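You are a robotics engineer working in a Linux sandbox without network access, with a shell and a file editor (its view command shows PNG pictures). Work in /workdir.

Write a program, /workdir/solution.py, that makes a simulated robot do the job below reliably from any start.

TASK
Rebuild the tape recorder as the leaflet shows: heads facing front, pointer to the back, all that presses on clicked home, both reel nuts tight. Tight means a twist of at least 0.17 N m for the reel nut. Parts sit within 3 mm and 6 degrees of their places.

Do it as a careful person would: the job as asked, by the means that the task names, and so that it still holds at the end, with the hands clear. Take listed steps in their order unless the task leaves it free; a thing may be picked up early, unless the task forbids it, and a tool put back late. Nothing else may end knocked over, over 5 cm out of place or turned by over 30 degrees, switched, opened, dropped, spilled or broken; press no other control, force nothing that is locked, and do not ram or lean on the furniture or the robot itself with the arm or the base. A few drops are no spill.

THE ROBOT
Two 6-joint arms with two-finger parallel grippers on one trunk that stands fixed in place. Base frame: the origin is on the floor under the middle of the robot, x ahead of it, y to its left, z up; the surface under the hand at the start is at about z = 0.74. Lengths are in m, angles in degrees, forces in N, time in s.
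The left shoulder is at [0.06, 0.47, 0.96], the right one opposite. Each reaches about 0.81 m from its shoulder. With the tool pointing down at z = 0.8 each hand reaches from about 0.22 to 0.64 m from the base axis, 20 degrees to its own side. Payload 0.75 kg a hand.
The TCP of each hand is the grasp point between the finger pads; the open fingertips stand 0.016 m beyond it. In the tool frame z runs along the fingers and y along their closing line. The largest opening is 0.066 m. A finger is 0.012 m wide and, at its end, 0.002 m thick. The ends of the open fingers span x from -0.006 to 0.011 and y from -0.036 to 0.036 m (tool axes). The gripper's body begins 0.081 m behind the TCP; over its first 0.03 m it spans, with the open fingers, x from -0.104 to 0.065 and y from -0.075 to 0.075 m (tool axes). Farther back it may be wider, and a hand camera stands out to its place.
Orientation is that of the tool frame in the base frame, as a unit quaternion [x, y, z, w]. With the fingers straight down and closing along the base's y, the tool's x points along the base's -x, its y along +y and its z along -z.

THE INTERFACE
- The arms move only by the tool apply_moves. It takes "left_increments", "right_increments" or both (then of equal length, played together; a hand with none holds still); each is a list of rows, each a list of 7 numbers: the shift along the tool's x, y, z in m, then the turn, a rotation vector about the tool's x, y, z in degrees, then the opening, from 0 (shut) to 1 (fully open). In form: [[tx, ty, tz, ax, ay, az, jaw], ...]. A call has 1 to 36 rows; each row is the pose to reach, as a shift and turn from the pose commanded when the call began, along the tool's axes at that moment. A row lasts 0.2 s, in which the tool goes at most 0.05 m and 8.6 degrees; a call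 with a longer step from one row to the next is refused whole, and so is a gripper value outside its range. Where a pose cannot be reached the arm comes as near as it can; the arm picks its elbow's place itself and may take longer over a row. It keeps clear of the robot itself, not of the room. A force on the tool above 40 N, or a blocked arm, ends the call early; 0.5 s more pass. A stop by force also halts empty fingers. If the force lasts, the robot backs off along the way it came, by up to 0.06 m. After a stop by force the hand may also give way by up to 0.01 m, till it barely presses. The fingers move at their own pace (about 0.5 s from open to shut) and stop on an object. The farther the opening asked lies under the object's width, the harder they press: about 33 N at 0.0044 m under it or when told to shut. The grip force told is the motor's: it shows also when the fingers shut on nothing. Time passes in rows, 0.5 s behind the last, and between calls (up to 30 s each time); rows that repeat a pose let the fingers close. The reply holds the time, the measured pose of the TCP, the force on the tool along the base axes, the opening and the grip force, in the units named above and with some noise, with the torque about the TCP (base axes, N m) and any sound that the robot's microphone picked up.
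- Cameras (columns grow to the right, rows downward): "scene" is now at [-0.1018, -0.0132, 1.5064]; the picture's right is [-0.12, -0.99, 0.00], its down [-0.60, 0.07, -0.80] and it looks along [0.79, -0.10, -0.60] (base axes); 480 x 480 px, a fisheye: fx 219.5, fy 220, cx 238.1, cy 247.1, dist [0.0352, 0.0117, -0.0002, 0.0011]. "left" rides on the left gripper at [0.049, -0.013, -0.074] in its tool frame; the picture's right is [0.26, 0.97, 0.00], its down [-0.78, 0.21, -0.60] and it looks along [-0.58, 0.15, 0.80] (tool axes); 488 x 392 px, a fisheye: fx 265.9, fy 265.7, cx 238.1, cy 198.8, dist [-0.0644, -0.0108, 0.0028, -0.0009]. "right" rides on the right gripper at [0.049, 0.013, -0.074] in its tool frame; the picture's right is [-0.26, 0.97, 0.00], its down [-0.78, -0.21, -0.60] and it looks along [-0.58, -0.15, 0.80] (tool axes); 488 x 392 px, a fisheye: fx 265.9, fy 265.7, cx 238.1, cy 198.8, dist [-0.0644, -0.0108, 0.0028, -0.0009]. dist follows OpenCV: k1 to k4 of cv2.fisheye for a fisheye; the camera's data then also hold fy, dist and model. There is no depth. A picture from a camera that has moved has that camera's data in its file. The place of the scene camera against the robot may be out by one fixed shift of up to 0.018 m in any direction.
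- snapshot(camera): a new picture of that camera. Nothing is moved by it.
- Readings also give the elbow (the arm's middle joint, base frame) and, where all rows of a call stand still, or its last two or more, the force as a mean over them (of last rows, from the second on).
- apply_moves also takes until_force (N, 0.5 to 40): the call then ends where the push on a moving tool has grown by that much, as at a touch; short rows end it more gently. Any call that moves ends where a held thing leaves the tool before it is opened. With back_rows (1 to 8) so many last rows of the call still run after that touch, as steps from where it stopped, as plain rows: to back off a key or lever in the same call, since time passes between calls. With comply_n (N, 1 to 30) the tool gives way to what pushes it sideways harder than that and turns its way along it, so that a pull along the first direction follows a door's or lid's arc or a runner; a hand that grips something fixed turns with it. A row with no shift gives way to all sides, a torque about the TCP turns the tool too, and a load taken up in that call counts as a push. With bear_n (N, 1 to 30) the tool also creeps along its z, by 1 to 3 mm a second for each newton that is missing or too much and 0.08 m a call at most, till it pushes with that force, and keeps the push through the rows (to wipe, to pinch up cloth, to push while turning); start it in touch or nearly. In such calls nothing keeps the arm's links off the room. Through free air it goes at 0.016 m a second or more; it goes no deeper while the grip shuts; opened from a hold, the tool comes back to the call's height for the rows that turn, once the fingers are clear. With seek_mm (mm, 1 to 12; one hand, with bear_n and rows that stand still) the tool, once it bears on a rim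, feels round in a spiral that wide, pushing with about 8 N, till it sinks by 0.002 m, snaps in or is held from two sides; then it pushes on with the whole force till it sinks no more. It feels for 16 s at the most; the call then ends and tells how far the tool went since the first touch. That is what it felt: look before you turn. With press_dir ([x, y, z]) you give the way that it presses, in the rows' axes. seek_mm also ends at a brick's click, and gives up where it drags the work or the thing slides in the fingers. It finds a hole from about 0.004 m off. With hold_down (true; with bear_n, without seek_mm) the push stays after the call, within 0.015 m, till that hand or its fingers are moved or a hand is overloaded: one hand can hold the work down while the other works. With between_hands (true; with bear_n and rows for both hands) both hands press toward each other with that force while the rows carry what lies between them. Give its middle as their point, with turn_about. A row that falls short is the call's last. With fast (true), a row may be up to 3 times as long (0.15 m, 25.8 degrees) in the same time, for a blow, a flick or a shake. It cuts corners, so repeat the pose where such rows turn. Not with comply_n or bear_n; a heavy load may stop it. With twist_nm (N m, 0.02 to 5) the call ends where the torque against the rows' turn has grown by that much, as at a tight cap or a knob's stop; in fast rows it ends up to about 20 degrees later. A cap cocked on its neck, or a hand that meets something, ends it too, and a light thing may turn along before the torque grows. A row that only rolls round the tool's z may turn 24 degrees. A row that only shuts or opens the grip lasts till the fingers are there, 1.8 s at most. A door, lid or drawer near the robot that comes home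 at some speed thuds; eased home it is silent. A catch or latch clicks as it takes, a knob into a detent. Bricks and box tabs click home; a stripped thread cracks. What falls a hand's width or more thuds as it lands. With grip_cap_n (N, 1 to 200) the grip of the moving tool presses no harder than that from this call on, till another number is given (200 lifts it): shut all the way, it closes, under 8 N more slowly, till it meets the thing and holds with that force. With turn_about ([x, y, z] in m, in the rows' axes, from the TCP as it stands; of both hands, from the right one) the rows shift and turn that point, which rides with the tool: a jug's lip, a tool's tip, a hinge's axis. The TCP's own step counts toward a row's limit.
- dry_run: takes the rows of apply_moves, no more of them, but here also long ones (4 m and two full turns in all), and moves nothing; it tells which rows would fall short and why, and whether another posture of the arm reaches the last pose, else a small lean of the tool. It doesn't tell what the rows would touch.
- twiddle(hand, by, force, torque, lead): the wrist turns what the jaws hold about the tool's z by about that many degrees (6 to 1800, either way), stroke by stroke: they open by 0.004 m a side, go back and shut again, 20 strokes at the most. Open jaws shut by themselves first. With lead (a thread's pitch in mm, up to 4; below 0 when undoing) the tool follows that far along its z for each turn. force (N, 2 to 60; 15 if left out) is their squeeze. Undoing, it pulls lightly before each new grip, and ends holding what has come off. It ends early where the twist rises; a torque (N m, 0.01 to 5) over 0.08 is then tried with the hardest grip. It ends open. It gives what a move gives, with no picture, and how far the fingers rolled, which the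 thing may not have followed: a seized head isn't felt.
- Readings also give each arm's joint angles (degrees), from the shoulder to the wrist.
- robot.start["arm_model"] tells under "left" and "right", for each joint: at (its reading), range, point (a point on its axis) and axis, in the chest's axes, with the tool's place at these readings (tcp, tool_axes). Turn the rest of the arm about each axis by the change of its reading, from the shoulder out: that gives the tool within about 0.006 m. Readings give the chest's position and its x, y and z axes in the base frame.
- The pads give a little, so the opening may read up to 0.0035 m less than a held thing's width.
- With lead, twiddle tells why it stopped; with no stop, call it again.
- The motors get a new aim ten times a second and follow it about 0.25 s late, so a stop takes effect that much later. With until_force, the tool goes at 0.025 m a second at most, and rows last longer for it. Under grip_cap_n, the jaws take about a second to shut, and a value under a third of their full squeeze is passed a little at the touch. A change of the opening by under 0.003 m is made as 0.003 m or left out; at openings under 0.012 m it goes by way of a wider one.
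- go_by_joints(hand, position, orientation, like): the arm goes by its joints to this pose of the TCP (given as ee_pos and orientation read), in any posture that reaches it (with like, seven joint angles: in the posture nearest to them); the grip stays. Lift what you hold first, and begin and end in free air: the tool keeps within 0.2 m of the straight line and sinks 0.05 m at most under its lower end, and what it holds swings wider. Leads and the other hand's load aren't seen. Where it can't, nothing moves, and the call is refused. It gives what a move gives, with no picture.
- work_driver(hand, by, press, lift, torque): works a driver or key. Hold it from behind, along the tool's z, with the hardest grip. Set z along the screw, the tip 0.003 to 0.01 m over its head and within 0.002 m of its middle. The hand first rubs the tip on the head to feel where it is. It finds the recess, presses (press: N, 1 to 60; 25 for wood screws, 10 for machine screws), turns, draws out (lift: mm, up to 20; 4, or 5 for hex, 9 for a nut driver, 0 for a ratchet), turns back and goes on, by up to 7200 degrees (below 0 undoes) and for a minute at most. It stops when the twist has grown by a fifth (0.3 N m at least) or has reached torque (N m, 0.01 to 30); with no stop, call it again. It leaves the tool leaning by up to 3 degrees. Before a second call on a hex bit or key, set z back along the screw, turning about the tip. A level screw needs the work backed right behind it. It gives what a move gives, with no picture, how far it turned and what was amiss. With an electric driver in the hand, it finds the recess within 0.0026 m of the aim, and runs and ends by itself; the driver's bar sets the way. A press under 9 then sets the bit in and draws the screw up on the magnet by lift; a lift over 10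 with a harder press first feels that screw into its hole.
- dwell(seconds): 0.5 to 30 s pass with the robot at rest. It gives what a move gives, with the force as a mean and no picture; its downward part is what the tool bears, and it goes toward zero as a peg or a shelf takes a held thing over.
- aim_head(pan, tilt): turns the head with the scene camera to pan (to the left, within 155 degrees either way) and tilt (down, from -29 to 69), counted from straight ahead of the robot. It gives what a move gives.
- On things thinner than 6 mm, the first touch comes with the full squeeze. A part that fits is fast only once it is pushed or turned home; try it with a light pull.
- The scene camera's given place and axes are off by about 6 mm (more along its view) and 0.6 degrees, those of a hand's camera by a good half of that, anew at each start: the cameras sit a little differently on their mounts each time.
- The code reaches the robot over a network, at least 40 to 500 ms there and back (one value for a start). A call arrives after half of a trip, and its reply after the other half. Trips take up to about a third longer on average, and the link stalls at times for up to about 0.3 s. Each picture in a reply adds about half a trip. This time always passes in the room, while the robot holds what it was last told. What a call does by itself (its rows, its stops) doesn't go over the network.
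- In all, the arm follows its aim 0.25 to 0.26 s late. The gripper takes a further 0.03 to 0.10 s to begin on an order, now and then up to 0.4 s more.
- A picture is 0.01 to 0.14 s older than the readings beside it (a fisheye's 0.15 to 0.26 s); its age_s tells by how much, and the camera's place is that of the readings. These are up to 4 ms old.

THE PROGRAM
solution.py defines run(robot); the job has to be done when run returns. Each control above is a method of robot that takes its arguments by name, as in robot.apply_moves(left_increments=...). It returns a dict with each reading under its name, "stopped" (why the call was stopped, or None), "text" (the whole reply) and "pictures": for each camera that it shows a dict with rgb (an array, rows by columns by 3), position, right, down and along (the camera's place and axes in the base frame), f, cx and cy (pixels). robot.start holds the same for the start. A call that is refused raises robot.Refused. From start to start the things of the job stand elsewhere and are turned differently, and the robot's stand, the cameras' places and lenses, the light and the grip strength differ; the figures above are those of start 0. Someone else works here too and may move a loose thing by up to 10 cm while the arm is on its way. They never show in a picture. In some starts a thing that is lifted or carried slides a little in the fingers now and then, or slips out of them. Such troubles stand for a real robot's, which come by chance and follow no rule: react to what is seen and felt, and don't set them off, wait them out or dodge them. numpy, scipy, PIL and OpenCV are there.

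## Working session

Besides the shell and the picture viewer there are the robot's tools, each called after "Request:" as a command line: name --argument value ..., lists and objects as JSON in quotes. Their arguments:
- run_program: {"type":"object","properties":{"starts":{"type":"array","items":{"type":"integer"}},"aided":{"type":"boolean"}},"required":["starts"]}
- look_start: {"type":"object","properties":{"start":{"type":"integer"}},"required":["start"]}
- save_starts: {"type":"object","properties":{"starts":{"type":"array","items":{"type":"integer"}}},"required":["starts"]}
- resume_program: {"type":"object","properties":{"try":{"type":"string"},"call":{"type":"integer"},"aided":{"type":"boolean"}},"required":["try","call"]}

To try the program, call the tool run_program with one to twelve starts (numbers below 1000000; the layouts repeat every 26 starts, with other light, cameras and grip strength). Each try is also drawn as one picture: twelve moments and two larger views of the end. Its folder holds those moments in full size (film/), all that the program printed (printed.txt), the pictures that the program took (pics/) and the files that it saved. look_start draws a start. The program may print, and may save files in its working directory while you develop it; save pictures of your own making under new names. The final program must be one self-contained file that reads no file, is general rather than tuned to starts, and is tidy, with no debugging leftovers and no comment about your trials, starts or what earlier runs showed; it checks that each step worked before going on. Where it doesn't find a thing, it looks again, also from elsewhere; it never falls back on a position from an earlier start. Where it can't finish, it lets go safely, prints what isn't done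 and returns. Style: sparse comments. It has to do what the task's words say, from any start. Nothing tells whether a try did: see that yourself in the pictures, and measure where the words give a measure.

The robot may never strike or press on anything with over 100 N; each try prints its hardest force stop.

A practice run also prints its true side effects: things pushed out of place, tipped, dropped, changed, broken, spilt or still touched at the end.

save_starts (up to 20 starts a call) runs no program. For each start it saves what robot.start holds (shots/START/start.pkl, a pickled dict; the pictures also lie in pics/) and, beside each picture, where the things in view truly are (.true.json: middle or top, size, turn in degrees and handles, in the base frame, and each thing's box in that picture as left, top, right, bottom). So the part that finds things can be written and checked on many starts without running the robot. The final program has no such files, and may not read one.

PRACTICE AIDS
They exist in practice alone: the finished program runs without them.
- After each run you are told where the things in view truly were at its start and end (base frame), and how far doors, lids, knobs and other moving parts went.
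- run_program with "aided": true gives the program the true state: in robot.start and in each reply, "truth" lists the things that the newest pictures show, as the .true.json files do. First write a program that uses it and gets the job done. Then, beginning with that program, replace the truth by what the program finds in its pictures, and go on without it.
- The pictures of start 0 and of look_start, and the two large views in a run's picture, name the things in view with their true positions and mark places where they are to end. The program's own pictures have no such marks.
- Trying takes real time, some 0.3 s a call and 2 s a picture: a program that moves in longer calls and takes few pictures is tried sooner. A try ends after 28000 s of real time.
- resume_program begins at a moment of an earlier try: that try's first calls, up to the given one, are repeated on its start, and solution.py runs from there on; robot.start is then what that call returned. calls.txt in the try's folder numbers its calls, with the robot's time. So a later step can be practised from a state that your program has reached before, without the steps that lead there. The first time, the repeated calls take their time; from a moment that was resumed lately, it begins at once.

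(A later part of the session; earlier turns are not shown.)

View /workdir/v/h0.png

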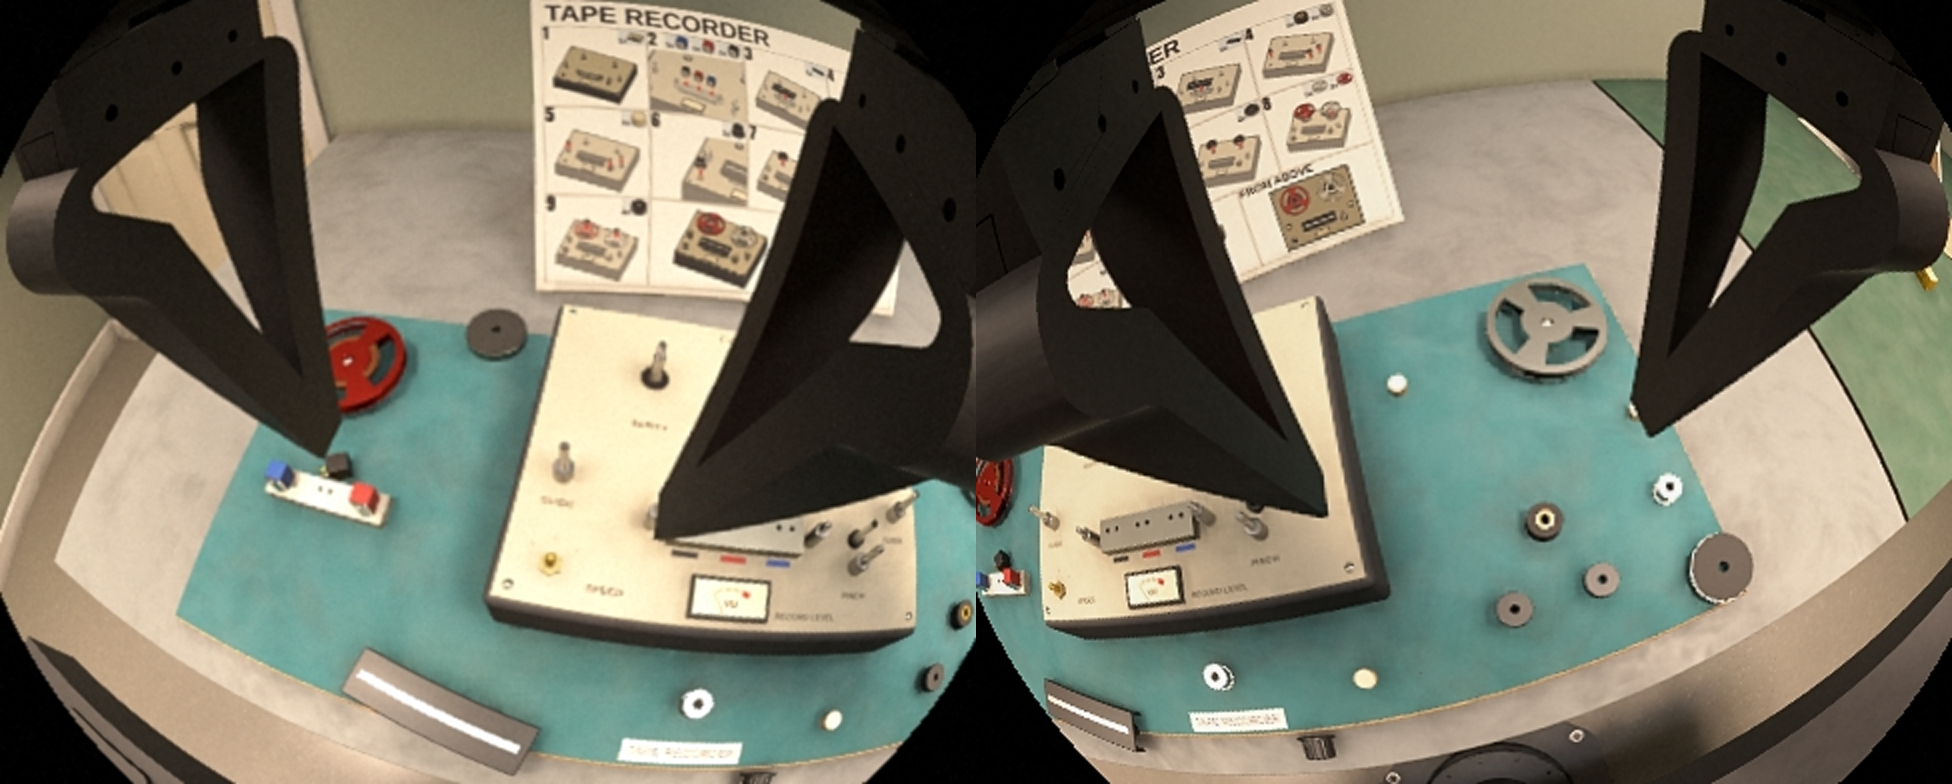

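View /workdir/v/s0.png

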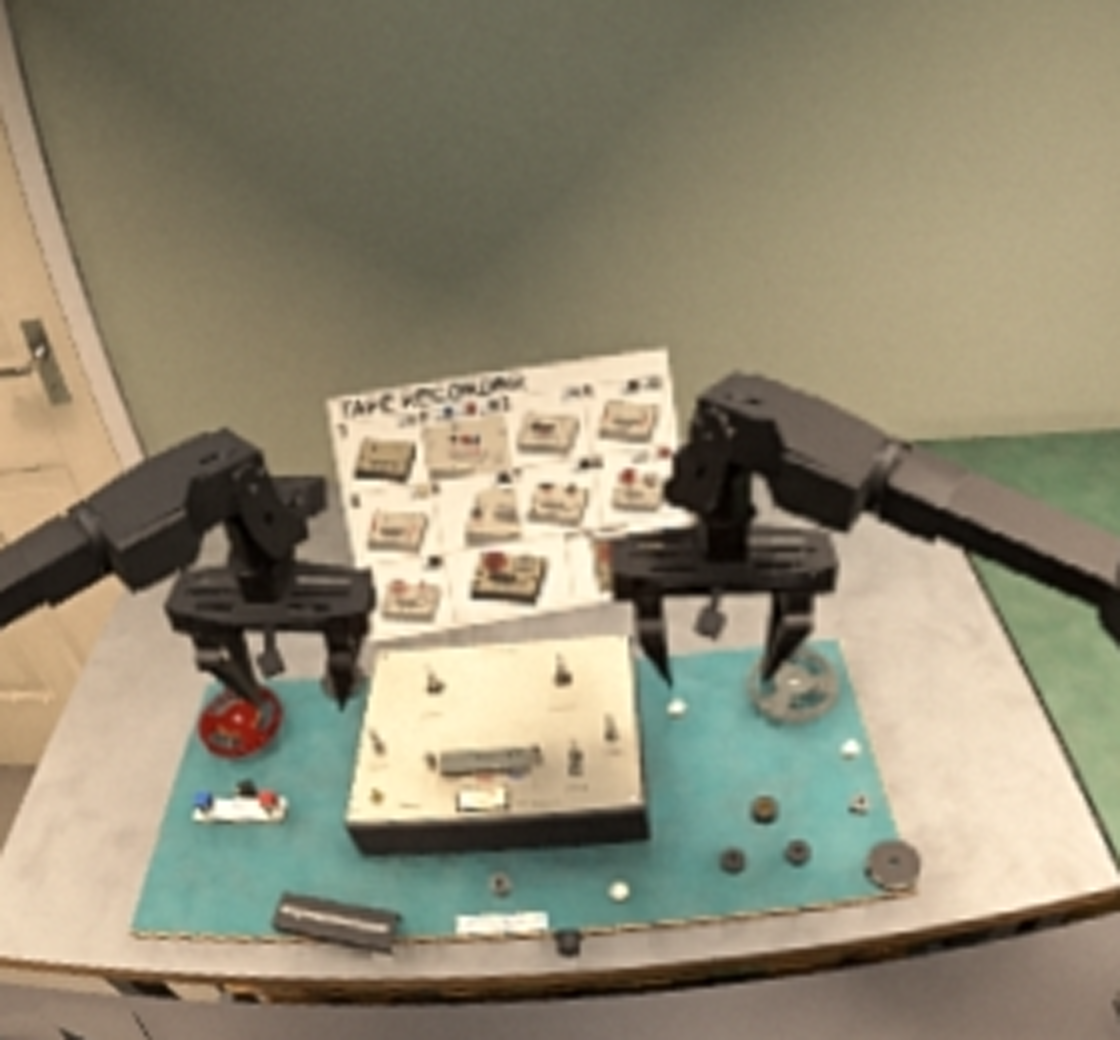

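```bash
cd /workdir; cat > solution.py <<'E'
import numpy as np, os, pickle, sys
from scipy.spatial.transform import Rotation as Rot

def down(yaw=0, pitch=0):
    return Rot.from_euler('z', yaw, degrees=True) * Rot.from_euler('y', pitch, degrees=True) * Rot.from_quat([0, 1, 0, 0])

def run(robot):
    print(os.getcwd(), os.listdir('.'), sys.version, os.cpu_count())
    print([a for a in dir(robot) if not a.startswith('_')])
    last = robot.start
    print(last.keys())
    log = []
    def go(h, p, R, jaw=1.0):
        nonlocal last
        p0 = np.array(last[h + '_ee_pos']); R0 = Rot.from_quat(last[h + '_orientation'])
        d = R0.inv().apply(np.array(p) - p0); rv = (R0.inv() * R).as_rotvec(degrees=True)
        n = int(max(np.linalg.norm(d) / 0.03, np.linalg.norm(rv) / 6, 1)) + 1
        rows = [list(d * (i + 1) / n) + list(rv * (i + 1) / n) + [jaw] for i in range(n)]
        rows += [rows[-1]] * 2
        last = robot.apply_moves(**{h + '_increments': rows})
        print('GO', h, p, R.as_quat().round(3), '\n', last['text'], list(last.get('pictures', {})))
        log.append(last)
    def snap(c):
        r = robot.snapshot(camera=c)
        print('SNAP', r['text'], r.keys())
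        log.append(r)
    go('right', [0.34, -0.2, 1.03], down())
    go('left', [0.55, 0.2, 1.0], down(0, -30)); snap('left')
    go('left', [0.66, 0.2, 0.98], down(0, -30)); snap('left')
    go('left', [0.66, 0.1, 0.98], down(0, -30)); snap('left')
    go('left', [0.66, 0.1, 0.90], down(0, -30)); snap('left')
    go('left', [0.66, 0.2, 0.90], down(0, -30)); snap('left')
    go('left', [0.45, 0.2, 0.92], down()); snap('left')
    go('left', [0.45, 0.1, 0.92], down()); snap('left')
    go('left', [0.42, 0.41, 0.84], down()); snap('left')
    go('right', [0.34, -0.15, 0.84], down()); snap('right')
    snap('scene')
    pickle.dump(log, open('log.pkl', 'wb'))
E
```

```text
(no output)
```

Request:
run_program --starts '[0]' --aided true

```text
start 0: the program ran to its end; ended at 22 s after 20 calls; force stops 0; side effects: none; picture: runs/003_start0/film.png
truly, at the start (base frame, m): guide roller middle [0.326, 0.126, 0.758], turned 139.0 degrees; guide roller middle [0.378, -0.23, 0.758], turned 173.0 degrees; rubber pinch roller middle [0.386, -0.134, 0.758], turned -13.0 degrees; reel platform middle [0.603, 0.327, 0.757], turned -5.0 degrees; reel platform middle [0.305, -0.246, 0.757], turned -42.0 degrees; red tape reel middle [0.542, 0.443, 0.765], turned -110.0 degrees; empty silver reel middle [0.543, -0.193, 0.765], turned -70.0 degrees; black erase head middle [0.447, 0.417, 0.759], turned 32.0 degrees; red record head middle [0.422, 0.377, 0.766], turned -90.0 degrees; blue play head middle [0.422, 0.453, 0.766], turned -90.0 degrees; head cover middle [0.291, 0.285, 0.758], turned -101.0 degrees; roller cap middle [0.527, -0.061, 0.756], turned 76.0 degrees; roller cap middle [0.311, 0.014, 0.756], turned -33.0 degrees; roller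 cap middle [0.448, -0.236, 0.756], turned -58.0 degrees; speed knob middle [0.264, 0.064, 0.751], turned 87.0 degrees; reel nut middle [0.332, -0.095, 0.758], turned -90.0 degrees
truly, at the end (base frame, m): guide roller middle [0.326, 0.126, 0.758], turned 139.0 degrees; guide roller middle [0.378, -0.23, 0.758], turned 173.0 degrees; rubber pinch roller middle [0.386, -0.134, 0.758], turned -13.0 degrees; reel platform middle [0.603, 0.327, 0.757], turned -5.0 degrees; reel platform middle [0.305, -0.246, 0.757], turned -42.0 degrees; red tape reel middle [0.542, 0.443, 0.765], turned -110.0 degrees; empty silver reel middle [0.543, -0.193, 0.765], turned -70.0 degrees; black erase head middle [0.447, 0.417, 0.759], turned 32.0 degrees; red record head middle [0.422, 0.377, 0.766], turned -90.0 degrees; blue play head middle [0.422, 0.453, 0.766], turned -90.0 degrees; head cover middle [0.291, 0.285, 0.758], turned -101.0 degrees; roller cap middle [0.311, 0.014, 0.756], turned -33.0 degrees; roller cap middle [0.448, -0.236, 0.756], turned -58.0 degrees; speed knob middle [0.264, 0.064, 0.751], turned 87.0 degrees; reel nut middle [0.332, -0.095, 0.758], turned -90.0 degrees; reel nut middle [0.332, -0.157, 0.758], turned -90.0 degrees
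0.1, 0.03, -0.06]
right_opening: 0.0659
right_gripper_force: 0.0
right_joint angles: [44.0, 6.5, 0.0, 88.3, 0.2, 85.5, 43.7]
right_elbow: [0.1269, -0.4048, 1.251]
left joints allow a turn about the tool's z of: [210.0, -130.0]
chest position: [-0.0001, 0.0001, 0.9599]
chest axes: [[1.0, 0.0, 0.0], [0.0, 1.0, 0.0], [0.0, 0.0, 1.0]]
head pan, tilt: [-7.2, 37.0] []
SNAP taken dict_keys(['stopped', 'text', 'taken', 'truth', 'pictures'])
GO left [0.42, 0.41, 0.84] [0. 1. 0. 0.] 
 t: 18.8
left_ee_pos: [0.4184, 0.4061, 0.8359]
left_orientation: [-0.006, 1.0, -0.005, -0.005]
left_wrist_force: [7.3, -2.2, -2.3]
left_mean force: [7.1, -1.33, -3.0]
left_torque: [0.01, 0.07, 0.12]
left_opening: 0.0659
left_gripper_force: 0.1
left_joint angles: [9.7, 15.8, 0.0, 115.2, 0.9, 49.4, 9.9]
left_elbow: [0.197, 0.4462, 1.232]
right_ee_pos: [0.3409, -0.1983, 1.0263]
right_orientation: [-0.002, 1.0, -0.001, -0.003]
right_wrist_force: [3.0, 3.4, -0.3]
right_mean force: [2.91, 3.55, 0.26]
right_torque: [-0.08, 0.0, -0.08]
right_opening: 0.0659
right_gripper_force: 0.0
right_joint angles: [44.0, 6.5, 0.0, 88.4, 0.2, 85.5, 43.7]
right_elbow: [0.1269, -0.4048, 1.251]
left joints allow a turn about the tool's z of: [180.0, -160.0]
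chest position: [-0.0001, 0.0001, 0.9599]
chest axes: [[1.0, 0.0, 0.0], [0.0, 1.0, 0.0], [0.0, 0.0, 1.0]]
head pan, tilt: [-7.2, 37.0] []
SNAP taken dict_keys(['stopped', 'text', 'taken', 'truth', 'pictures'])
GO right [0.34, -0.15, 0.84] [0. 1. 0. 0.] 
 t: 21.4
left_ee_pos: [0.4182, 0.4062, 0.8359]
left_orientation: [-0.006, 1.0, -0.005, -0.005]
left_wrist_force: [5.7, -0.4, -3.4]
left_mean force: [6.4, -1.34, -2.78]
left_torque: [0.04, 0.09, 0.09]
left_opening: 0.0659
left_gripper_force: 0.0
left_joint angles: [9.7, 15.8, 0.0, 115.2, 0.9, 49.4, 9.8]
left_elbow: [0.1969, 0.4469, 1.233]
right_ee_pos: [0.3442, -0.1504, 0.848]
right_orientation: [0.003, 1.0, 0.006, 0.005]
right_wrist_force: [0.6, 0.2, 3.6]
right_mean force: [1.29, 0.42, 2.65]
right_torque: [-0.04, 0.11, 0.03]
right_opening: 0.0659
right_gripper_force: 0.0
right_joint angles: [48.4, 23.3, 0.0, 99.9, 0.0, 55.9, 48.6]
right_elbow: [0.1749, -0.341, 1.2121]
right joints allow a turn about the tool's z of: [120.0, -220.0]
chest position: [-0.0001, 0.0001, 0.9599]
chest axes: [[1.0, 0.0, 0.0], [0.0, 1.0, 0.0], [0.0, 0.0, 1.0]]
head pan, tilt: [-7.2, 37.0] []
SNAP taken dict_keys(['stopped', 'text', 'taken', 'truth', 'pictures'])
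SNAP taken dict_keys(['stopped', 'text', 'taken', 'truth', 'pictures'])
```

```bash
cd /workdir; ls -R runs/003_start0 | head -80; head -70 runs/003_start0/printed.txt; cat runs/003_start0/calls.txt | cut -c1-200
```

```text
runs/003_start0:
calls.txt
film
film.png
log.pkl
pics
printed.txt
solution.py

runs/003_start0/film:
00_0s.png
01_0s.png
02_6s.png
03_6s.png
04_13s.png
05_13s.png
06_19s.png
07_19s.png
08_22s.png
09_22s.png
10_22s.png
11_22s.png

runs/003_start0/pics:
000_left.json
000_left.png
000_right.json
000_right.png
000_scene.json
000_scene.png
003_left.json
003_left.png
006_left.json
006_left.png
008_left.json
008_left.png
010_left.json
010_left.png
012_left.json
012_left.png
015_left.json
015_left.png
017_left.json
017_left.png
020_left.json
020_left.png
022_right.json
022_right.png
023_scene.json
023_scene.png
/workdir/runs/003_start0 ['.link', 'solution.py', 'printed.txt', 'pics'] 3.13.15 (main, Aug  5 2026, 12:25:43) [GCC 15.3.0] 2
['Refused', 'start']
dict_keys(['stopped', 'text', 't', 'left_ee_pos', 'left_orientation', 'left_wrist_force', 'left_torque', 'left_opening', 'left_gripper_force', 'left_joint angles', 'left_elbow', 'right_ee_pos', 'right_orientation', 'right_wrist_force', 'right_torque', 'right_opening', 'right_gripper_force', 'right_joint angles', 'right_elbow', 'chest position', 'chest axes', 'head pan, tilt', 'truth', 'pictures', 'arm_model'])
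GO right [0.34, -0.2, 1.03] [0. 1. 0. 0.] 
 t: 2.0
left_ee_pos: [0.3457, 0.2348, 1.0252]
left_orientation: [0.002, 1.0, 0.006, -0.007]
left_wrist_force: [0.1, -0.1, -0.3]
left_mean force: [0.35, 0.33, -0.13]
left_torque: [-0.05, 0.03, -0.05]
left_opening: 0.0659
left_gripper_force: 0.0
left_joint angles: [39.5, 3.1, 0.0, 92.9, 0.0, 85.1, 39.2]
left_elbow: [0.1191, 0.422, 1.2561]
right_ee_pos: [0.3411, -0.1971, 1.0259]
right_orientation: [-0.002, 1.0, -0.001, -0.003]
right_wrist_force: [6.1, 6.5, 2.2]
right_mean force: [5.78, 6.55, 2.18]
right_torque: [-0.14, 0.04, -0.09]
right_opening: 0.0659
right_gripper_force: 0.0
right_joint angles: [44.0, 6.7, 0.0, 88.1, 0.2, 85.5, 43.7]
right_elbow: [0.128, -0.404, 1.2511]
right joints allow a turn about the tool's z of: [130.0, -210.0]
chest position: [-0.0001, 0.0001, 0.9599]
chest axes: [[1.0, 0.0, 0.0], [0.0, 1.0, 0.0], [0.0, 0.0, 1.0]]
head pan, tilt: [-7.2, 37.0] []
GO left [0.55, 0.2, 1.0] [0.    0.966 0.    0.259] 
 t: 4.4
left_ee_pos: [0.5485, 0.1997, 0.9967]
left_orientation: [0.003, 0.968, 0.002, 0.252]
left_wrist_force: [-9.2, 6.0, -1.6]
left_mean force: [-7.63, 5.51, -1.44]
left_torque: [0.02, 0.14, -0.06]
left_opening: 0.0659
left_gripper_force: 0.0
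left_joint angles: [34.7, 24.3, 0.0, 72.9, -18.9, 59.6, 40.6]
left_elbow: [0.2061, 0.3692, 1.2091]
right_ee_pos: [0.341, -0.1974, 1.0258]
right_orientation: [-0.002, 1.0, -0.001, -0.003]
right_wrist_force: [5.3, 5.5, 1.3]
right_mean force: [5.43, 6.17, 1.67]
right_torque: [-0.07, 0.04, -0.04]
right_opening: 0.0659
right_gripper_force: 0.0
right_joint angles: [44.0, 6.7, 0.0, 88.2, 0.2, 85.5, 43.7]
right_elbow: [0.1282, -0.4049, 1.251]
left joints allow a turn about the tool's z of: [210.0, -130.0]
chest position: [-0.0001, 0.0001, 0.9599]
chest axes: [[1.0, 0.0, 0.0], [0.0, 1.0, 0.0], [0.0, 0.0, 1.0]]
head pan, tilt: [-7.2, 37.0] []
SNAP taken dict_keys(['stopped', 'text', 'taken', 'truth', 'pictures'])
GO left [0.66, 0.2, 0.98] [0.    0.966 0.    0.259] 
 t: 6.5
left_ee_pos: [0.6605, 0.2003, 0.9806]
left_orientation: [-0.003, 0.967, -0.002, 0.256]
left_wrist_force: [-13.3, 6.8, -3.4]
left_mean force: [-11.17, 5.42, -2.29]
left_torque: [-0.03, -0.06, 0.1]
left_opening: 0.0659
left_gripper_force: 0.1
left_joint angles: [28.2, 53.1, 0.0, 25.1, -13.8, 75.5, 28.9]
left_elbow: [0.303, 0.34, 1.093]
right_ee_pos: [0.3409, -0.1975, 1.0258]
right_orientation: [-0.002, 1.0, -0.001, -0.003]
right_wrist_force: [4.9, 6.0, 1.8]
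right_mean force: [5.0, 5.85, 1.63]
right_torque: [-0.1, 0.03, -0.07]
right_opening: 0.0659
right_gripper_force: 0.1
1 2.0 s apply_moves
2 4.4 s apply_moves
3 4.6 s snapshot
4 6.5 s apply_moves
5 6.6 s snapshot
6 7.5 s apply_moves
7 7.6 s snapshot
8 8.5 s apply_moves
9 8.7 s snapshot
10 10.4 s apply_moves
11 10.5 s snapshot
12 13.2 s apply_moves
13 13.4 s snapshot
14 15.3 s apply_moves
15 15.4 s snapshot
16 18.8 s apply_moves
17 18.9 s snapshot
18 21.4 s apply_moves
19 21.5 s snapshot
20 21.7 s snapshot
```

View /workdir/runs/003_start0/film.png

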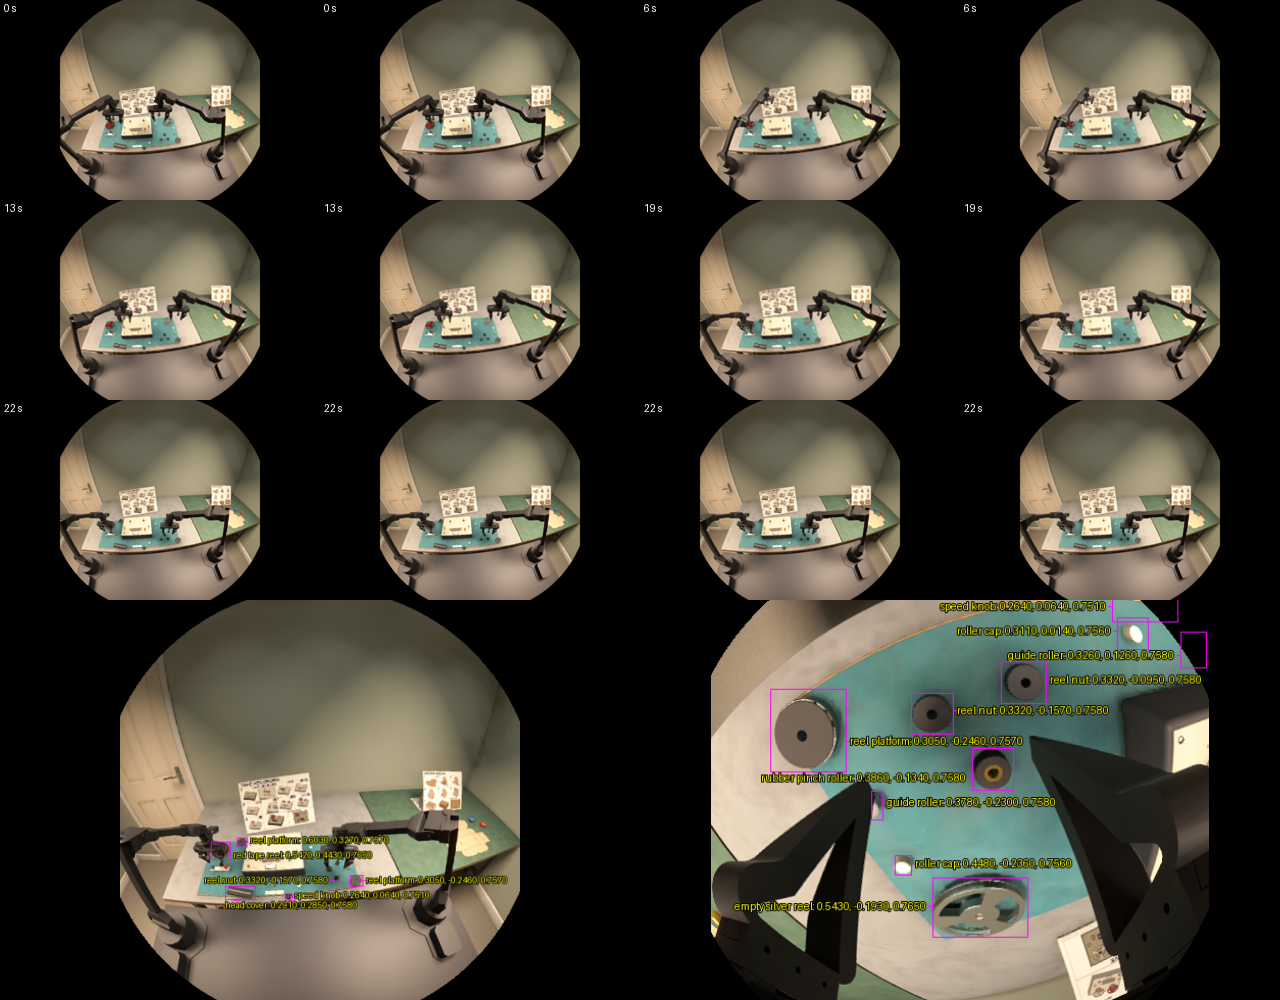

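```bash
cd /workdir; cat > mont.py <<'E'
import sys, cv2, numpy as np
# mont.py out scale cols files...
out, sc, cols = sys.argv[1], float(sys.argv[2]), int(sys.argv[3])
ims=[]
for f in sys.argv[4:]:
    a=cv2.imread(f)
    if a.shape[0]==392: a=a[::-1,::-1]
    a=cv2.resize(a,None,fx=sc,fy=sc,interpolation=cv2.INTER_CUBIC if sc>1 else cv2.INTER_AREA)
    cv2.putText(a,f.split('/')[-1][:-4],(3,14),0,0.5,(0,255,255),1)
    ims.append(a)
H=max(a.shape[0] for a in ims);W=max(a.shape[1] for a in ims)
rows=(len(ims)+cols-1)//cols
M=np.zeros((rows*H,cols*W,3),np.uint8)
for i,a in enumerate(ims): M[i//cols*H:i//cols*H+a.shape[0],i%cols*W:i%cols*W+a.shape[1]]=a
cv2.imwrite(out,M)
E
P=runs/003_start0/pics; python3 mont.py v/a.png 2 2 $P/006_left.png $P/008_left.png $P/010_left.png $P/012_left.png;  python3 mont.py v/b.png 2 2 $P/015_left.png $P/017_left.png $P/020_left.png $P/022_right.png
```

```text
(no output)
```

View /workdir/v/a.png

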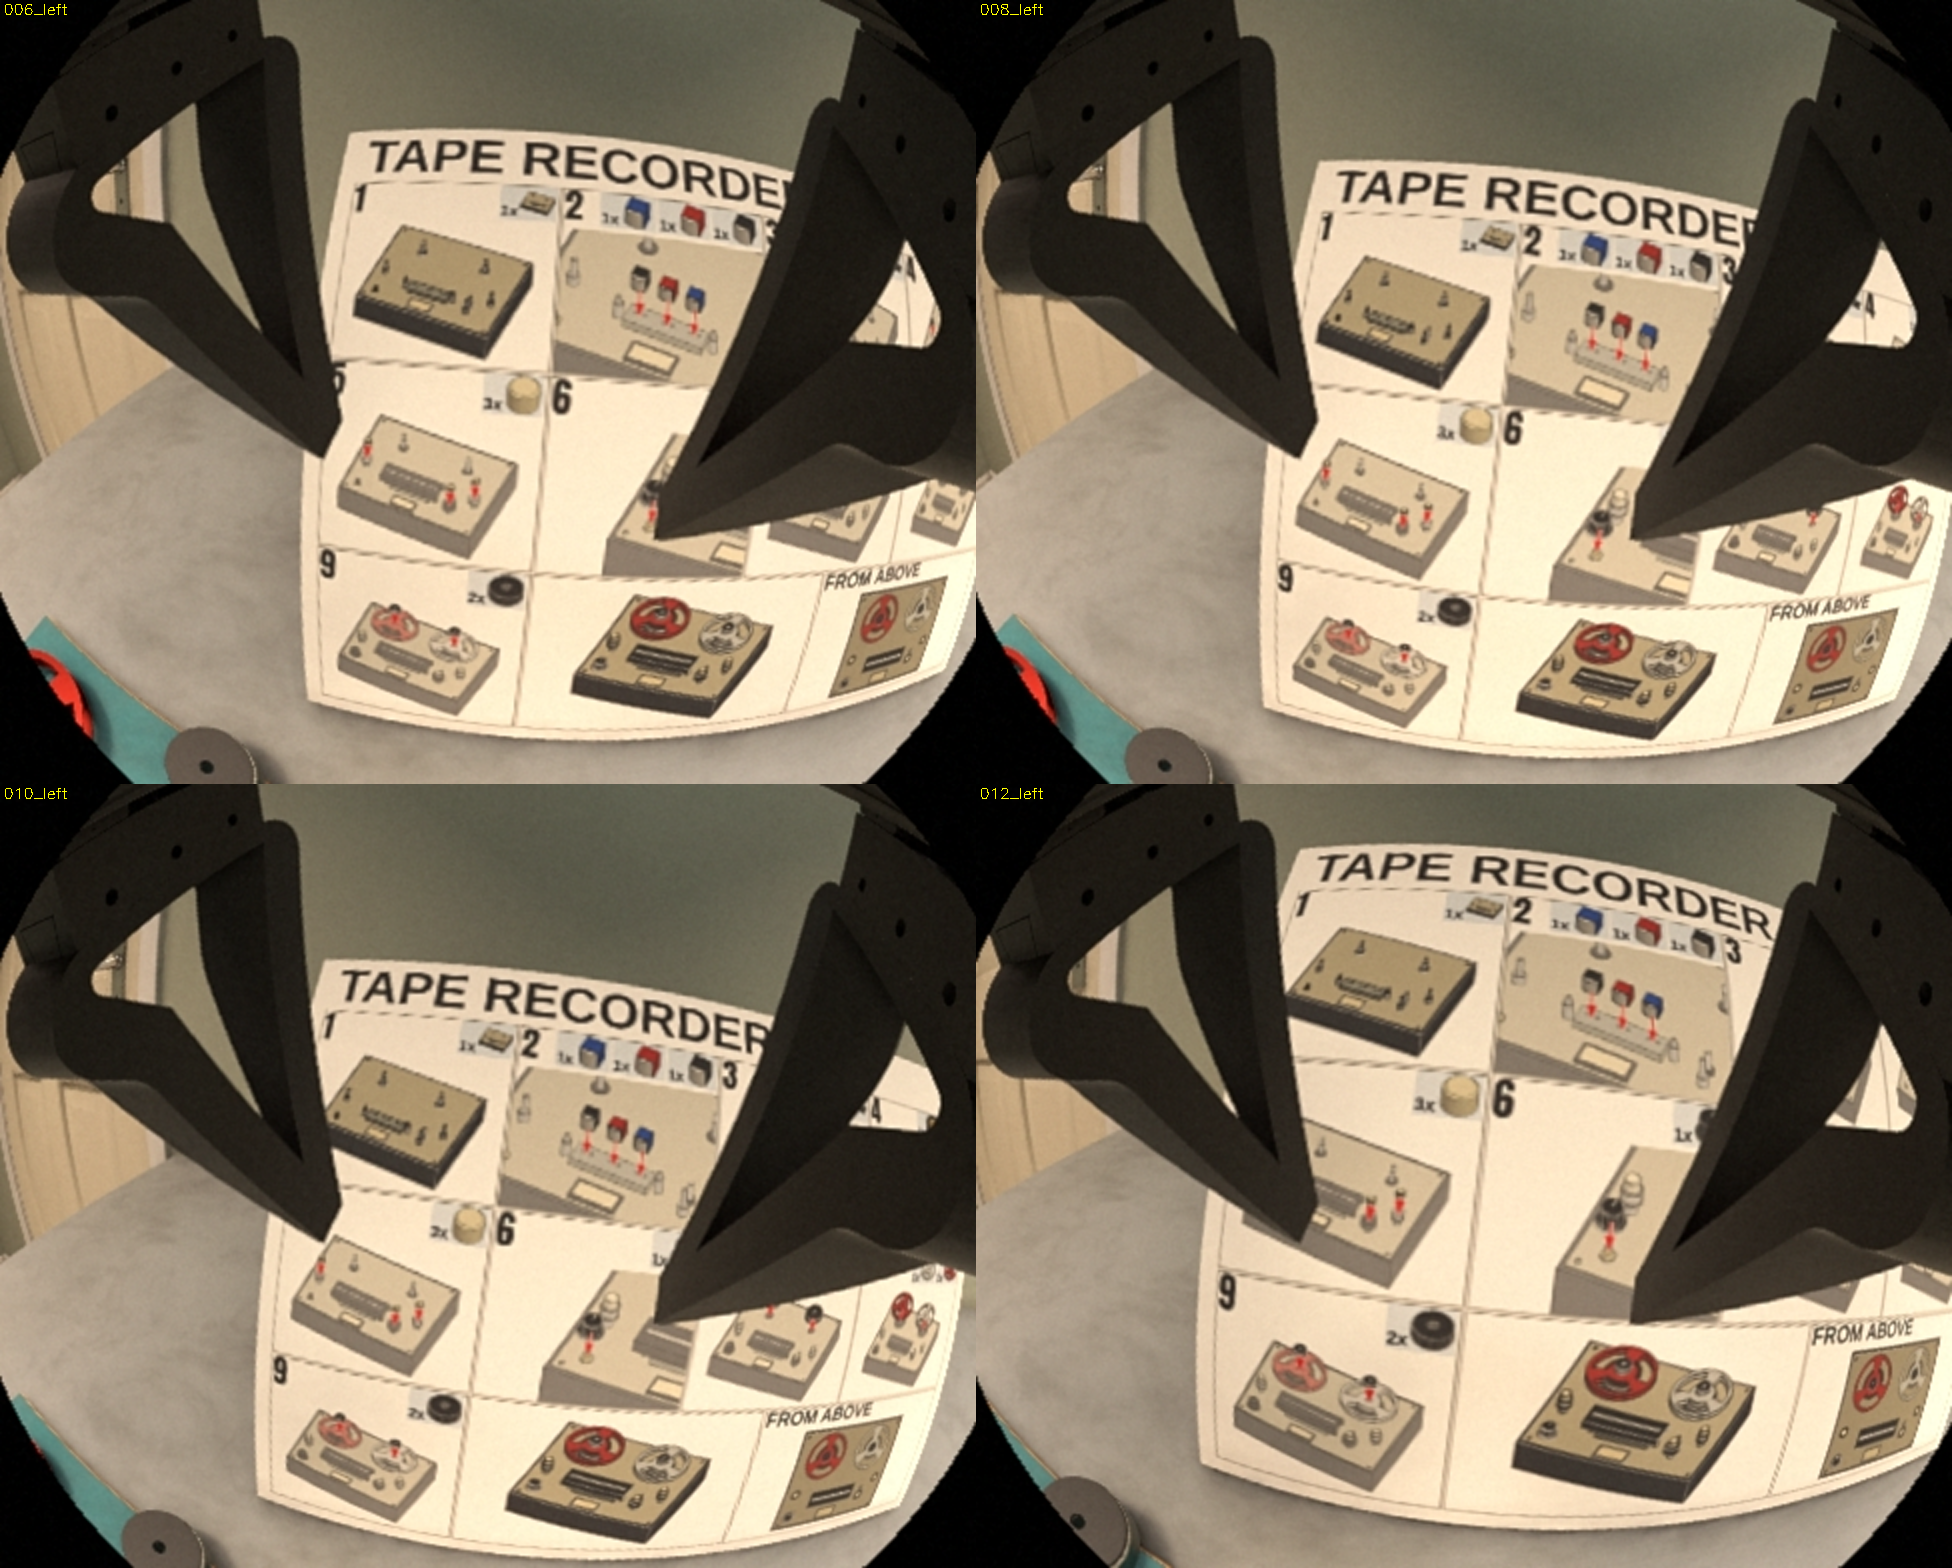

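View /workdir/v/b.png

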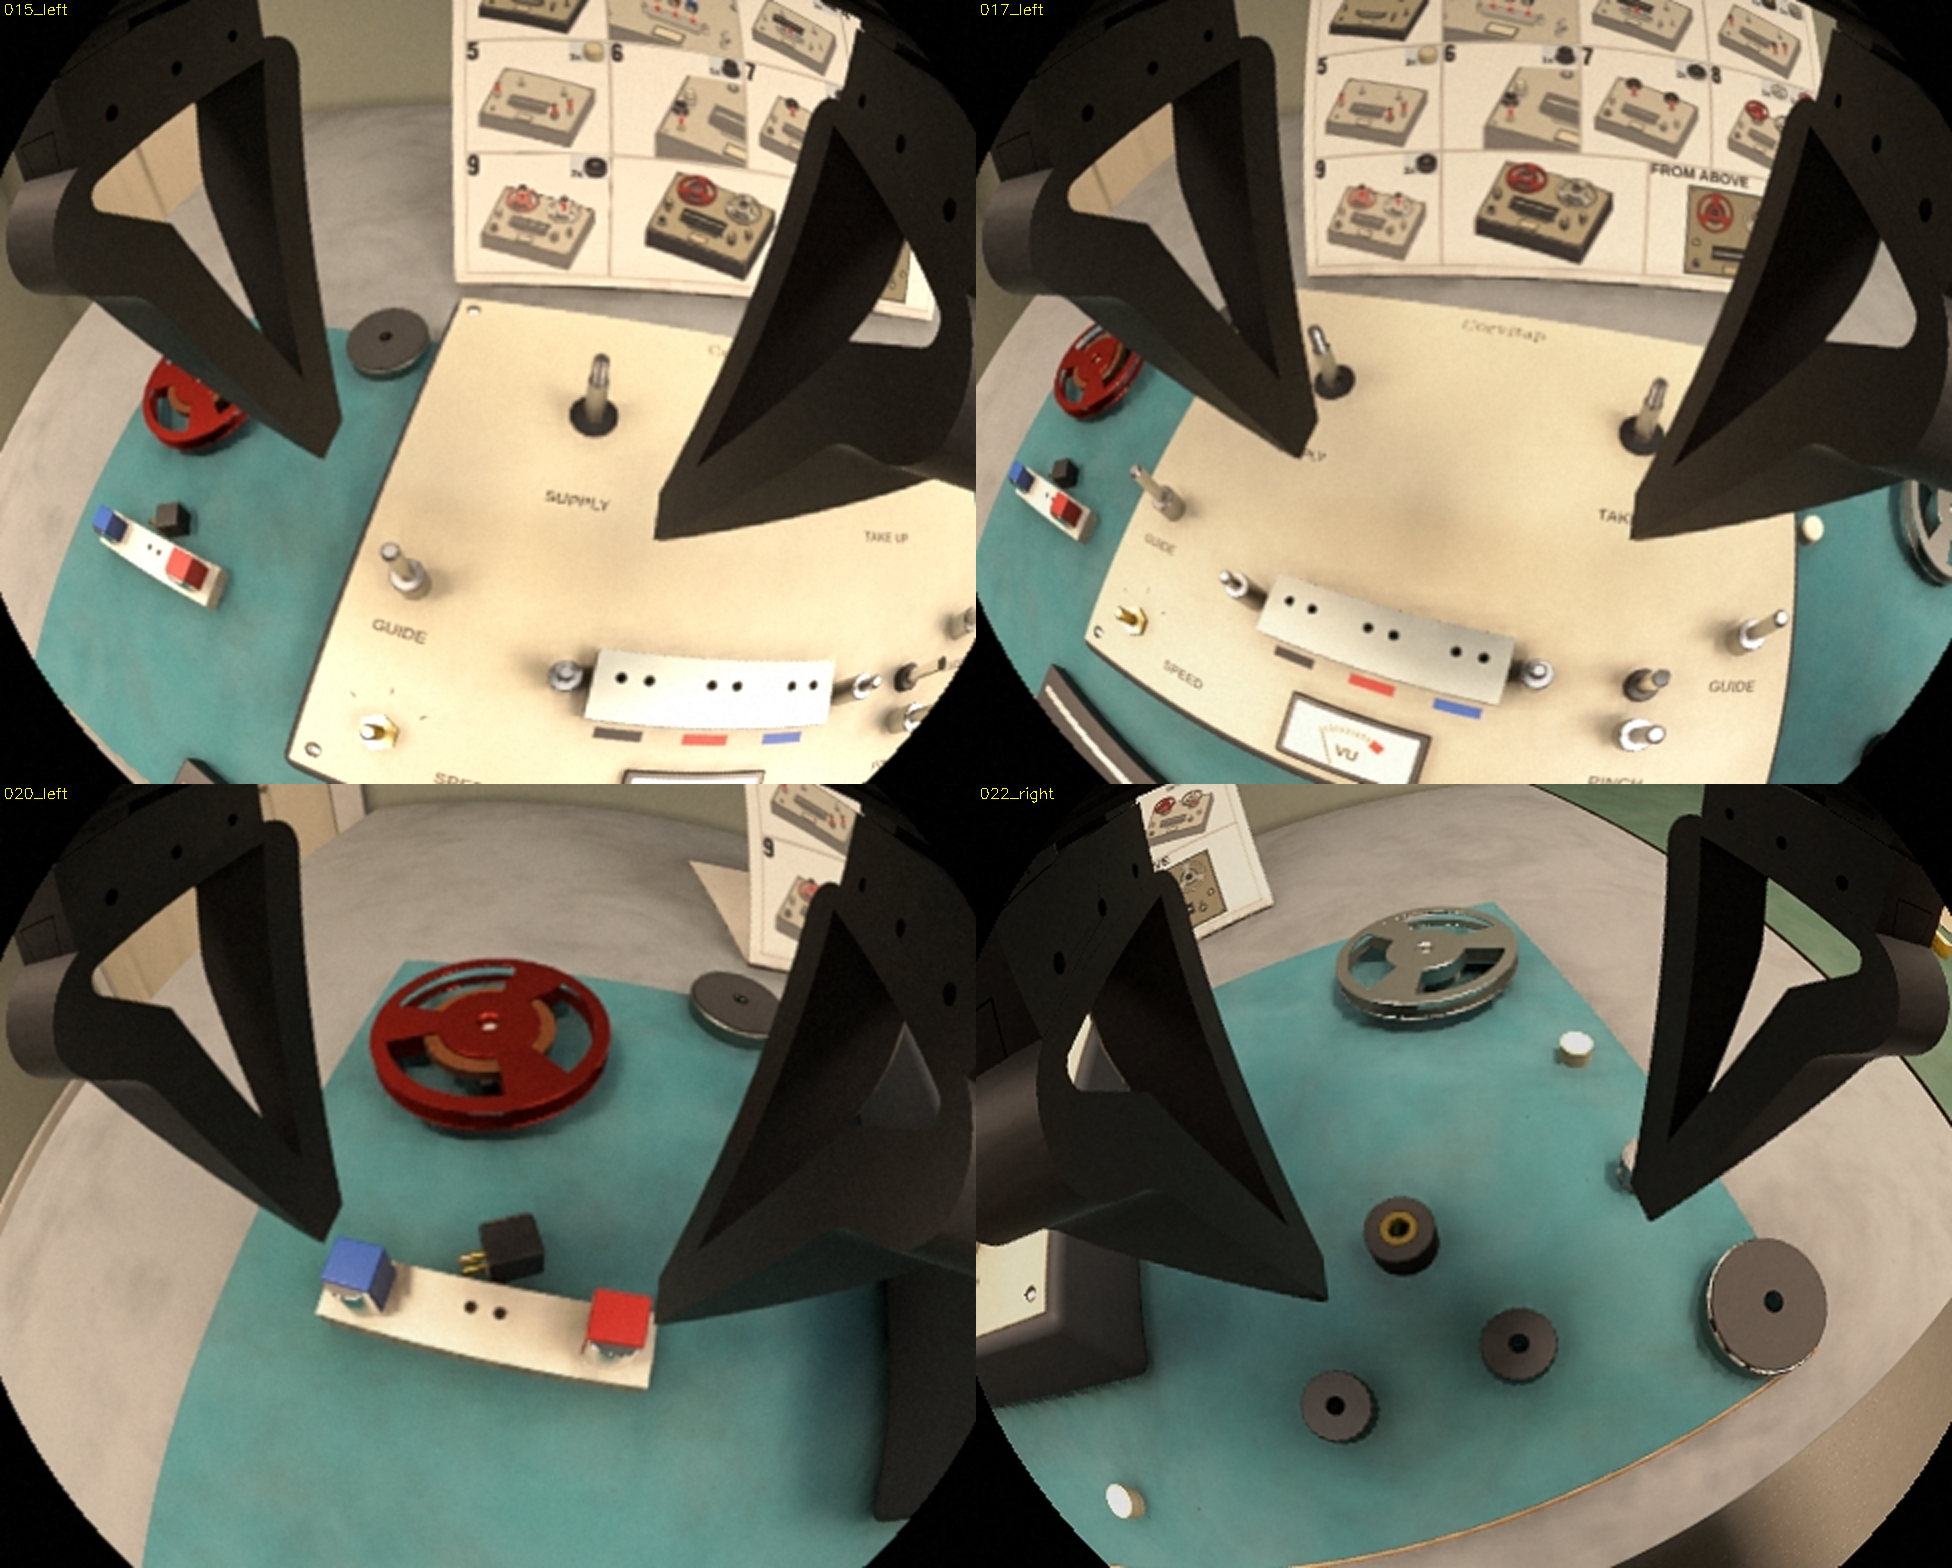

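```bash
cd /workdir; python3 -c "
import pickle, cv2, numpy as np
ims=[]
for n in range(2,14):
    S=pickle.load(open(f'shots/{n}/start.pkl','rb'));s=S['pictures']
    a=s['right' if n%2 else 'left']['rgb'][::-1,::-1].copy()
    cv2.putText(a,str(n),(5,20),0,0.7,(255,255,0),2)
    ims.append(a)
    print(n,[ (c,s[c]['f'],s[c]['cx'],s[c]['cy'],list(map(float,s[c]['dist']))) for c in ('left','scene')], s['scene']['position'], S['chest position'], S['left_ee_pos'], S['arm_model']['left']['point'][1])
cv2.imwrite('v/a.png',np.vstack([np.hstack(ims[i:i+4]) for i in (0,4,8)])[...,::-1])
"; which gcc cc g++ clang; pip list 2>/dev/null | head -30; free -g; lscpu | grep -i "model name"
```

```text
2 [('left', 265.9, 238.1, 198.8, [-0.0644, -0.0108, 0.0028, -0.0009]), ('scene', 219.5, 238.1, 247.1, [0.0352, 0.0117, -0.0002, 0.0011])] [-0.1184 -0.0294  1.4852] [0.0001, -0.0001, 0.9599] [0.2743, 0.0927, 1.0686] [0.06, 0.47, 0.0]
3 [('left', 265.9, 238.1, 198.8, [-0.0644, -0.0108, 0.0028, -0.0009]), ('scene', 219.5, 238.1, 247.1, [0.0352, 0.0117, -0.0002, 0.0011])] [-0.1239  0.0017  1.4733] [-0.0, -0.0001, 0.9601] [0.3433, 0.0808, 1.0326] [0.06, 0.47, 0.0]
4 [('left', 265.9, 238.1, 198.8, [-0.0644, -0.0108, 0.0028, -0.0009]), ('scene', 219.5, 238.1, 247.1, [0.0352, 0.0117, -0.0002, 0.0011])] [-1.2780e-01  1.1000e-03  1.4695e+00] [-0.0001, 0.0001, 0.9601] [0.3361, 0.1103, 1.0252] [0.06, 0.47, 0.0]
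5 [('left', 265.9, 238.1, 198.8, [-0.0644, -0.0108, 0.0028, -0.0009]), ('scene', 219.5, 238.1, 247.1, [0.0352, 0.0117, -0.0002, 0.0011])] [-0.1432 -0.0244  1.4606] [0.0, -0.0001, 0.96] [0.3442, 0.0803, 0.9906] [0.06, 0.47, 0.0]
6 [('left', 265.9, 238.1, 198.8, [-0.0644, -0.0108, 0.0028, -0.0009]), ('scene', 219.5, 238.1, 247.1, [0.0352, 0.0117, -0.0002, 0.0011])] [-0.1195  0.0068  1.4783] [-0.0001, 0.0001, 0.96] [0.3403, 0.0942, 1.0129] [0.06, 0.47, 0.0]
7 [('left', 265.9, 238.1, 198.8, [-0.0644, -0.0108, 0.0028, -0.0009]), ('scene', 219.5, 238.1, 247.1, [0.0352, 0.0117, -0.0002, 0.0011])] [-0.1352  0.0257  1.4668] [-0.0001, 0.0001, 0.96] [0.3291, 0.13, 1.0258] [0.06, 0.47, 0.0]
8 [('left', 265.9, 238.1, 198.8, [-0.0644, -0.0108, 0.0028, -0.0009]), ('scene', 219.5, 238.1, 247.1, [0.0352, 0.0117, -0.0002, 0.0011])] [-0.1178  0.056   1.5052] [0.0001, -0.0002, 0.96] [0.3883, 0.3492, 1.0743] [0.06, 0.47, 0.0]
9 [('left', 265.9, 238.1, 198.8, [-0.0644, -0.0108, 0.0028, -0.0009]), ('scene', 219.5, 238.1, 247.1, [0.0352, 0.0117, -0.0002, 0.0011])] [-0.1141  0.0376  1.4954] [0.0001, -0.0001, 0.9601] [0.3152, 0.1601, 1.0571] [0.06, 0.47, 0.0]
10 [('left', 265.9, 238.1, 198.8, [-0.0644, -0.0108, 0.0028, -0.0009]), ('scene', 219.5, 238.1, 247.1, [0.0352, 0.0117, -0.0002, 0.0011])] [-0.1084 -0.0288  1.4999] [0.0001, -0.0002, 0.9601] [0.281, 0.0701, 1.0765] [0.06, 0.47, 0.0]
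11 [('left', 265.9, 238.1, 198.8, [-0.0644, -0.0108, 0.0028, -0.0009]), ('scene', 219.5, 238.1, 247.1, [0.0352, 0.0117, -0.0002, 0.0011])] [-0.1426  0.0049  1.4579] [-0.0001, 0.0001, 0.96] [0.3283, 0.131, 0.9911] [0.06, 0.47, 0.0]
12 [('left', 265.9, 238.1, 198.8, [-0.0644, -0.0108, 0.0028, -0.0009]), ('scene', 219.5, 238.1, 247.1, [0.0352, 0.0117, -0.0002, 0.0011])] [-0.1194 -0.0151  1.4796] [-0.0001, 0.0001, 0.9601] [0.3471, 0.0635, 0.9899] [0.06, 0.47, 0.0]
13 [('left', 265.9, 238.1, 198.8, [-0.0644, -0.0108, 0.0028, -0.0009]), ('scene', 219.5, 238.1, 247.1, [0.0352, 0.0117, -0.0002, 0.0011])] [-0.0977  0.0034  1.5147] [-0.0001, -0.0001, 0.9598] [0.3139, 0.1646, 1.0923] [0.06, 0.47, 0.0]
               total        used        free      shared  buff/cache   available
Mem:               3           0           3           0           0           3
Swap:              0           0           0which: no gcc in (/usr/local/sbin:/usr/local/bin:/usr/sbin:/usr/bin:/sbin:/bin)
which: no cc in (/usr/local/sbin:/usr/local/bin:/usr/sbin:/usr/bin:/sbin:/bin)
which: no g++ in (/usr/local/sbin:/usr/local/bin:/usr/sbin:/usr/bin:/sbin:/bin)
which: no clang in (/usr/local/sbin:/usr/local/bin:/usr/sbin:/usr/bin:/sbin:/bin)
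bash: lscpu: command not found
```

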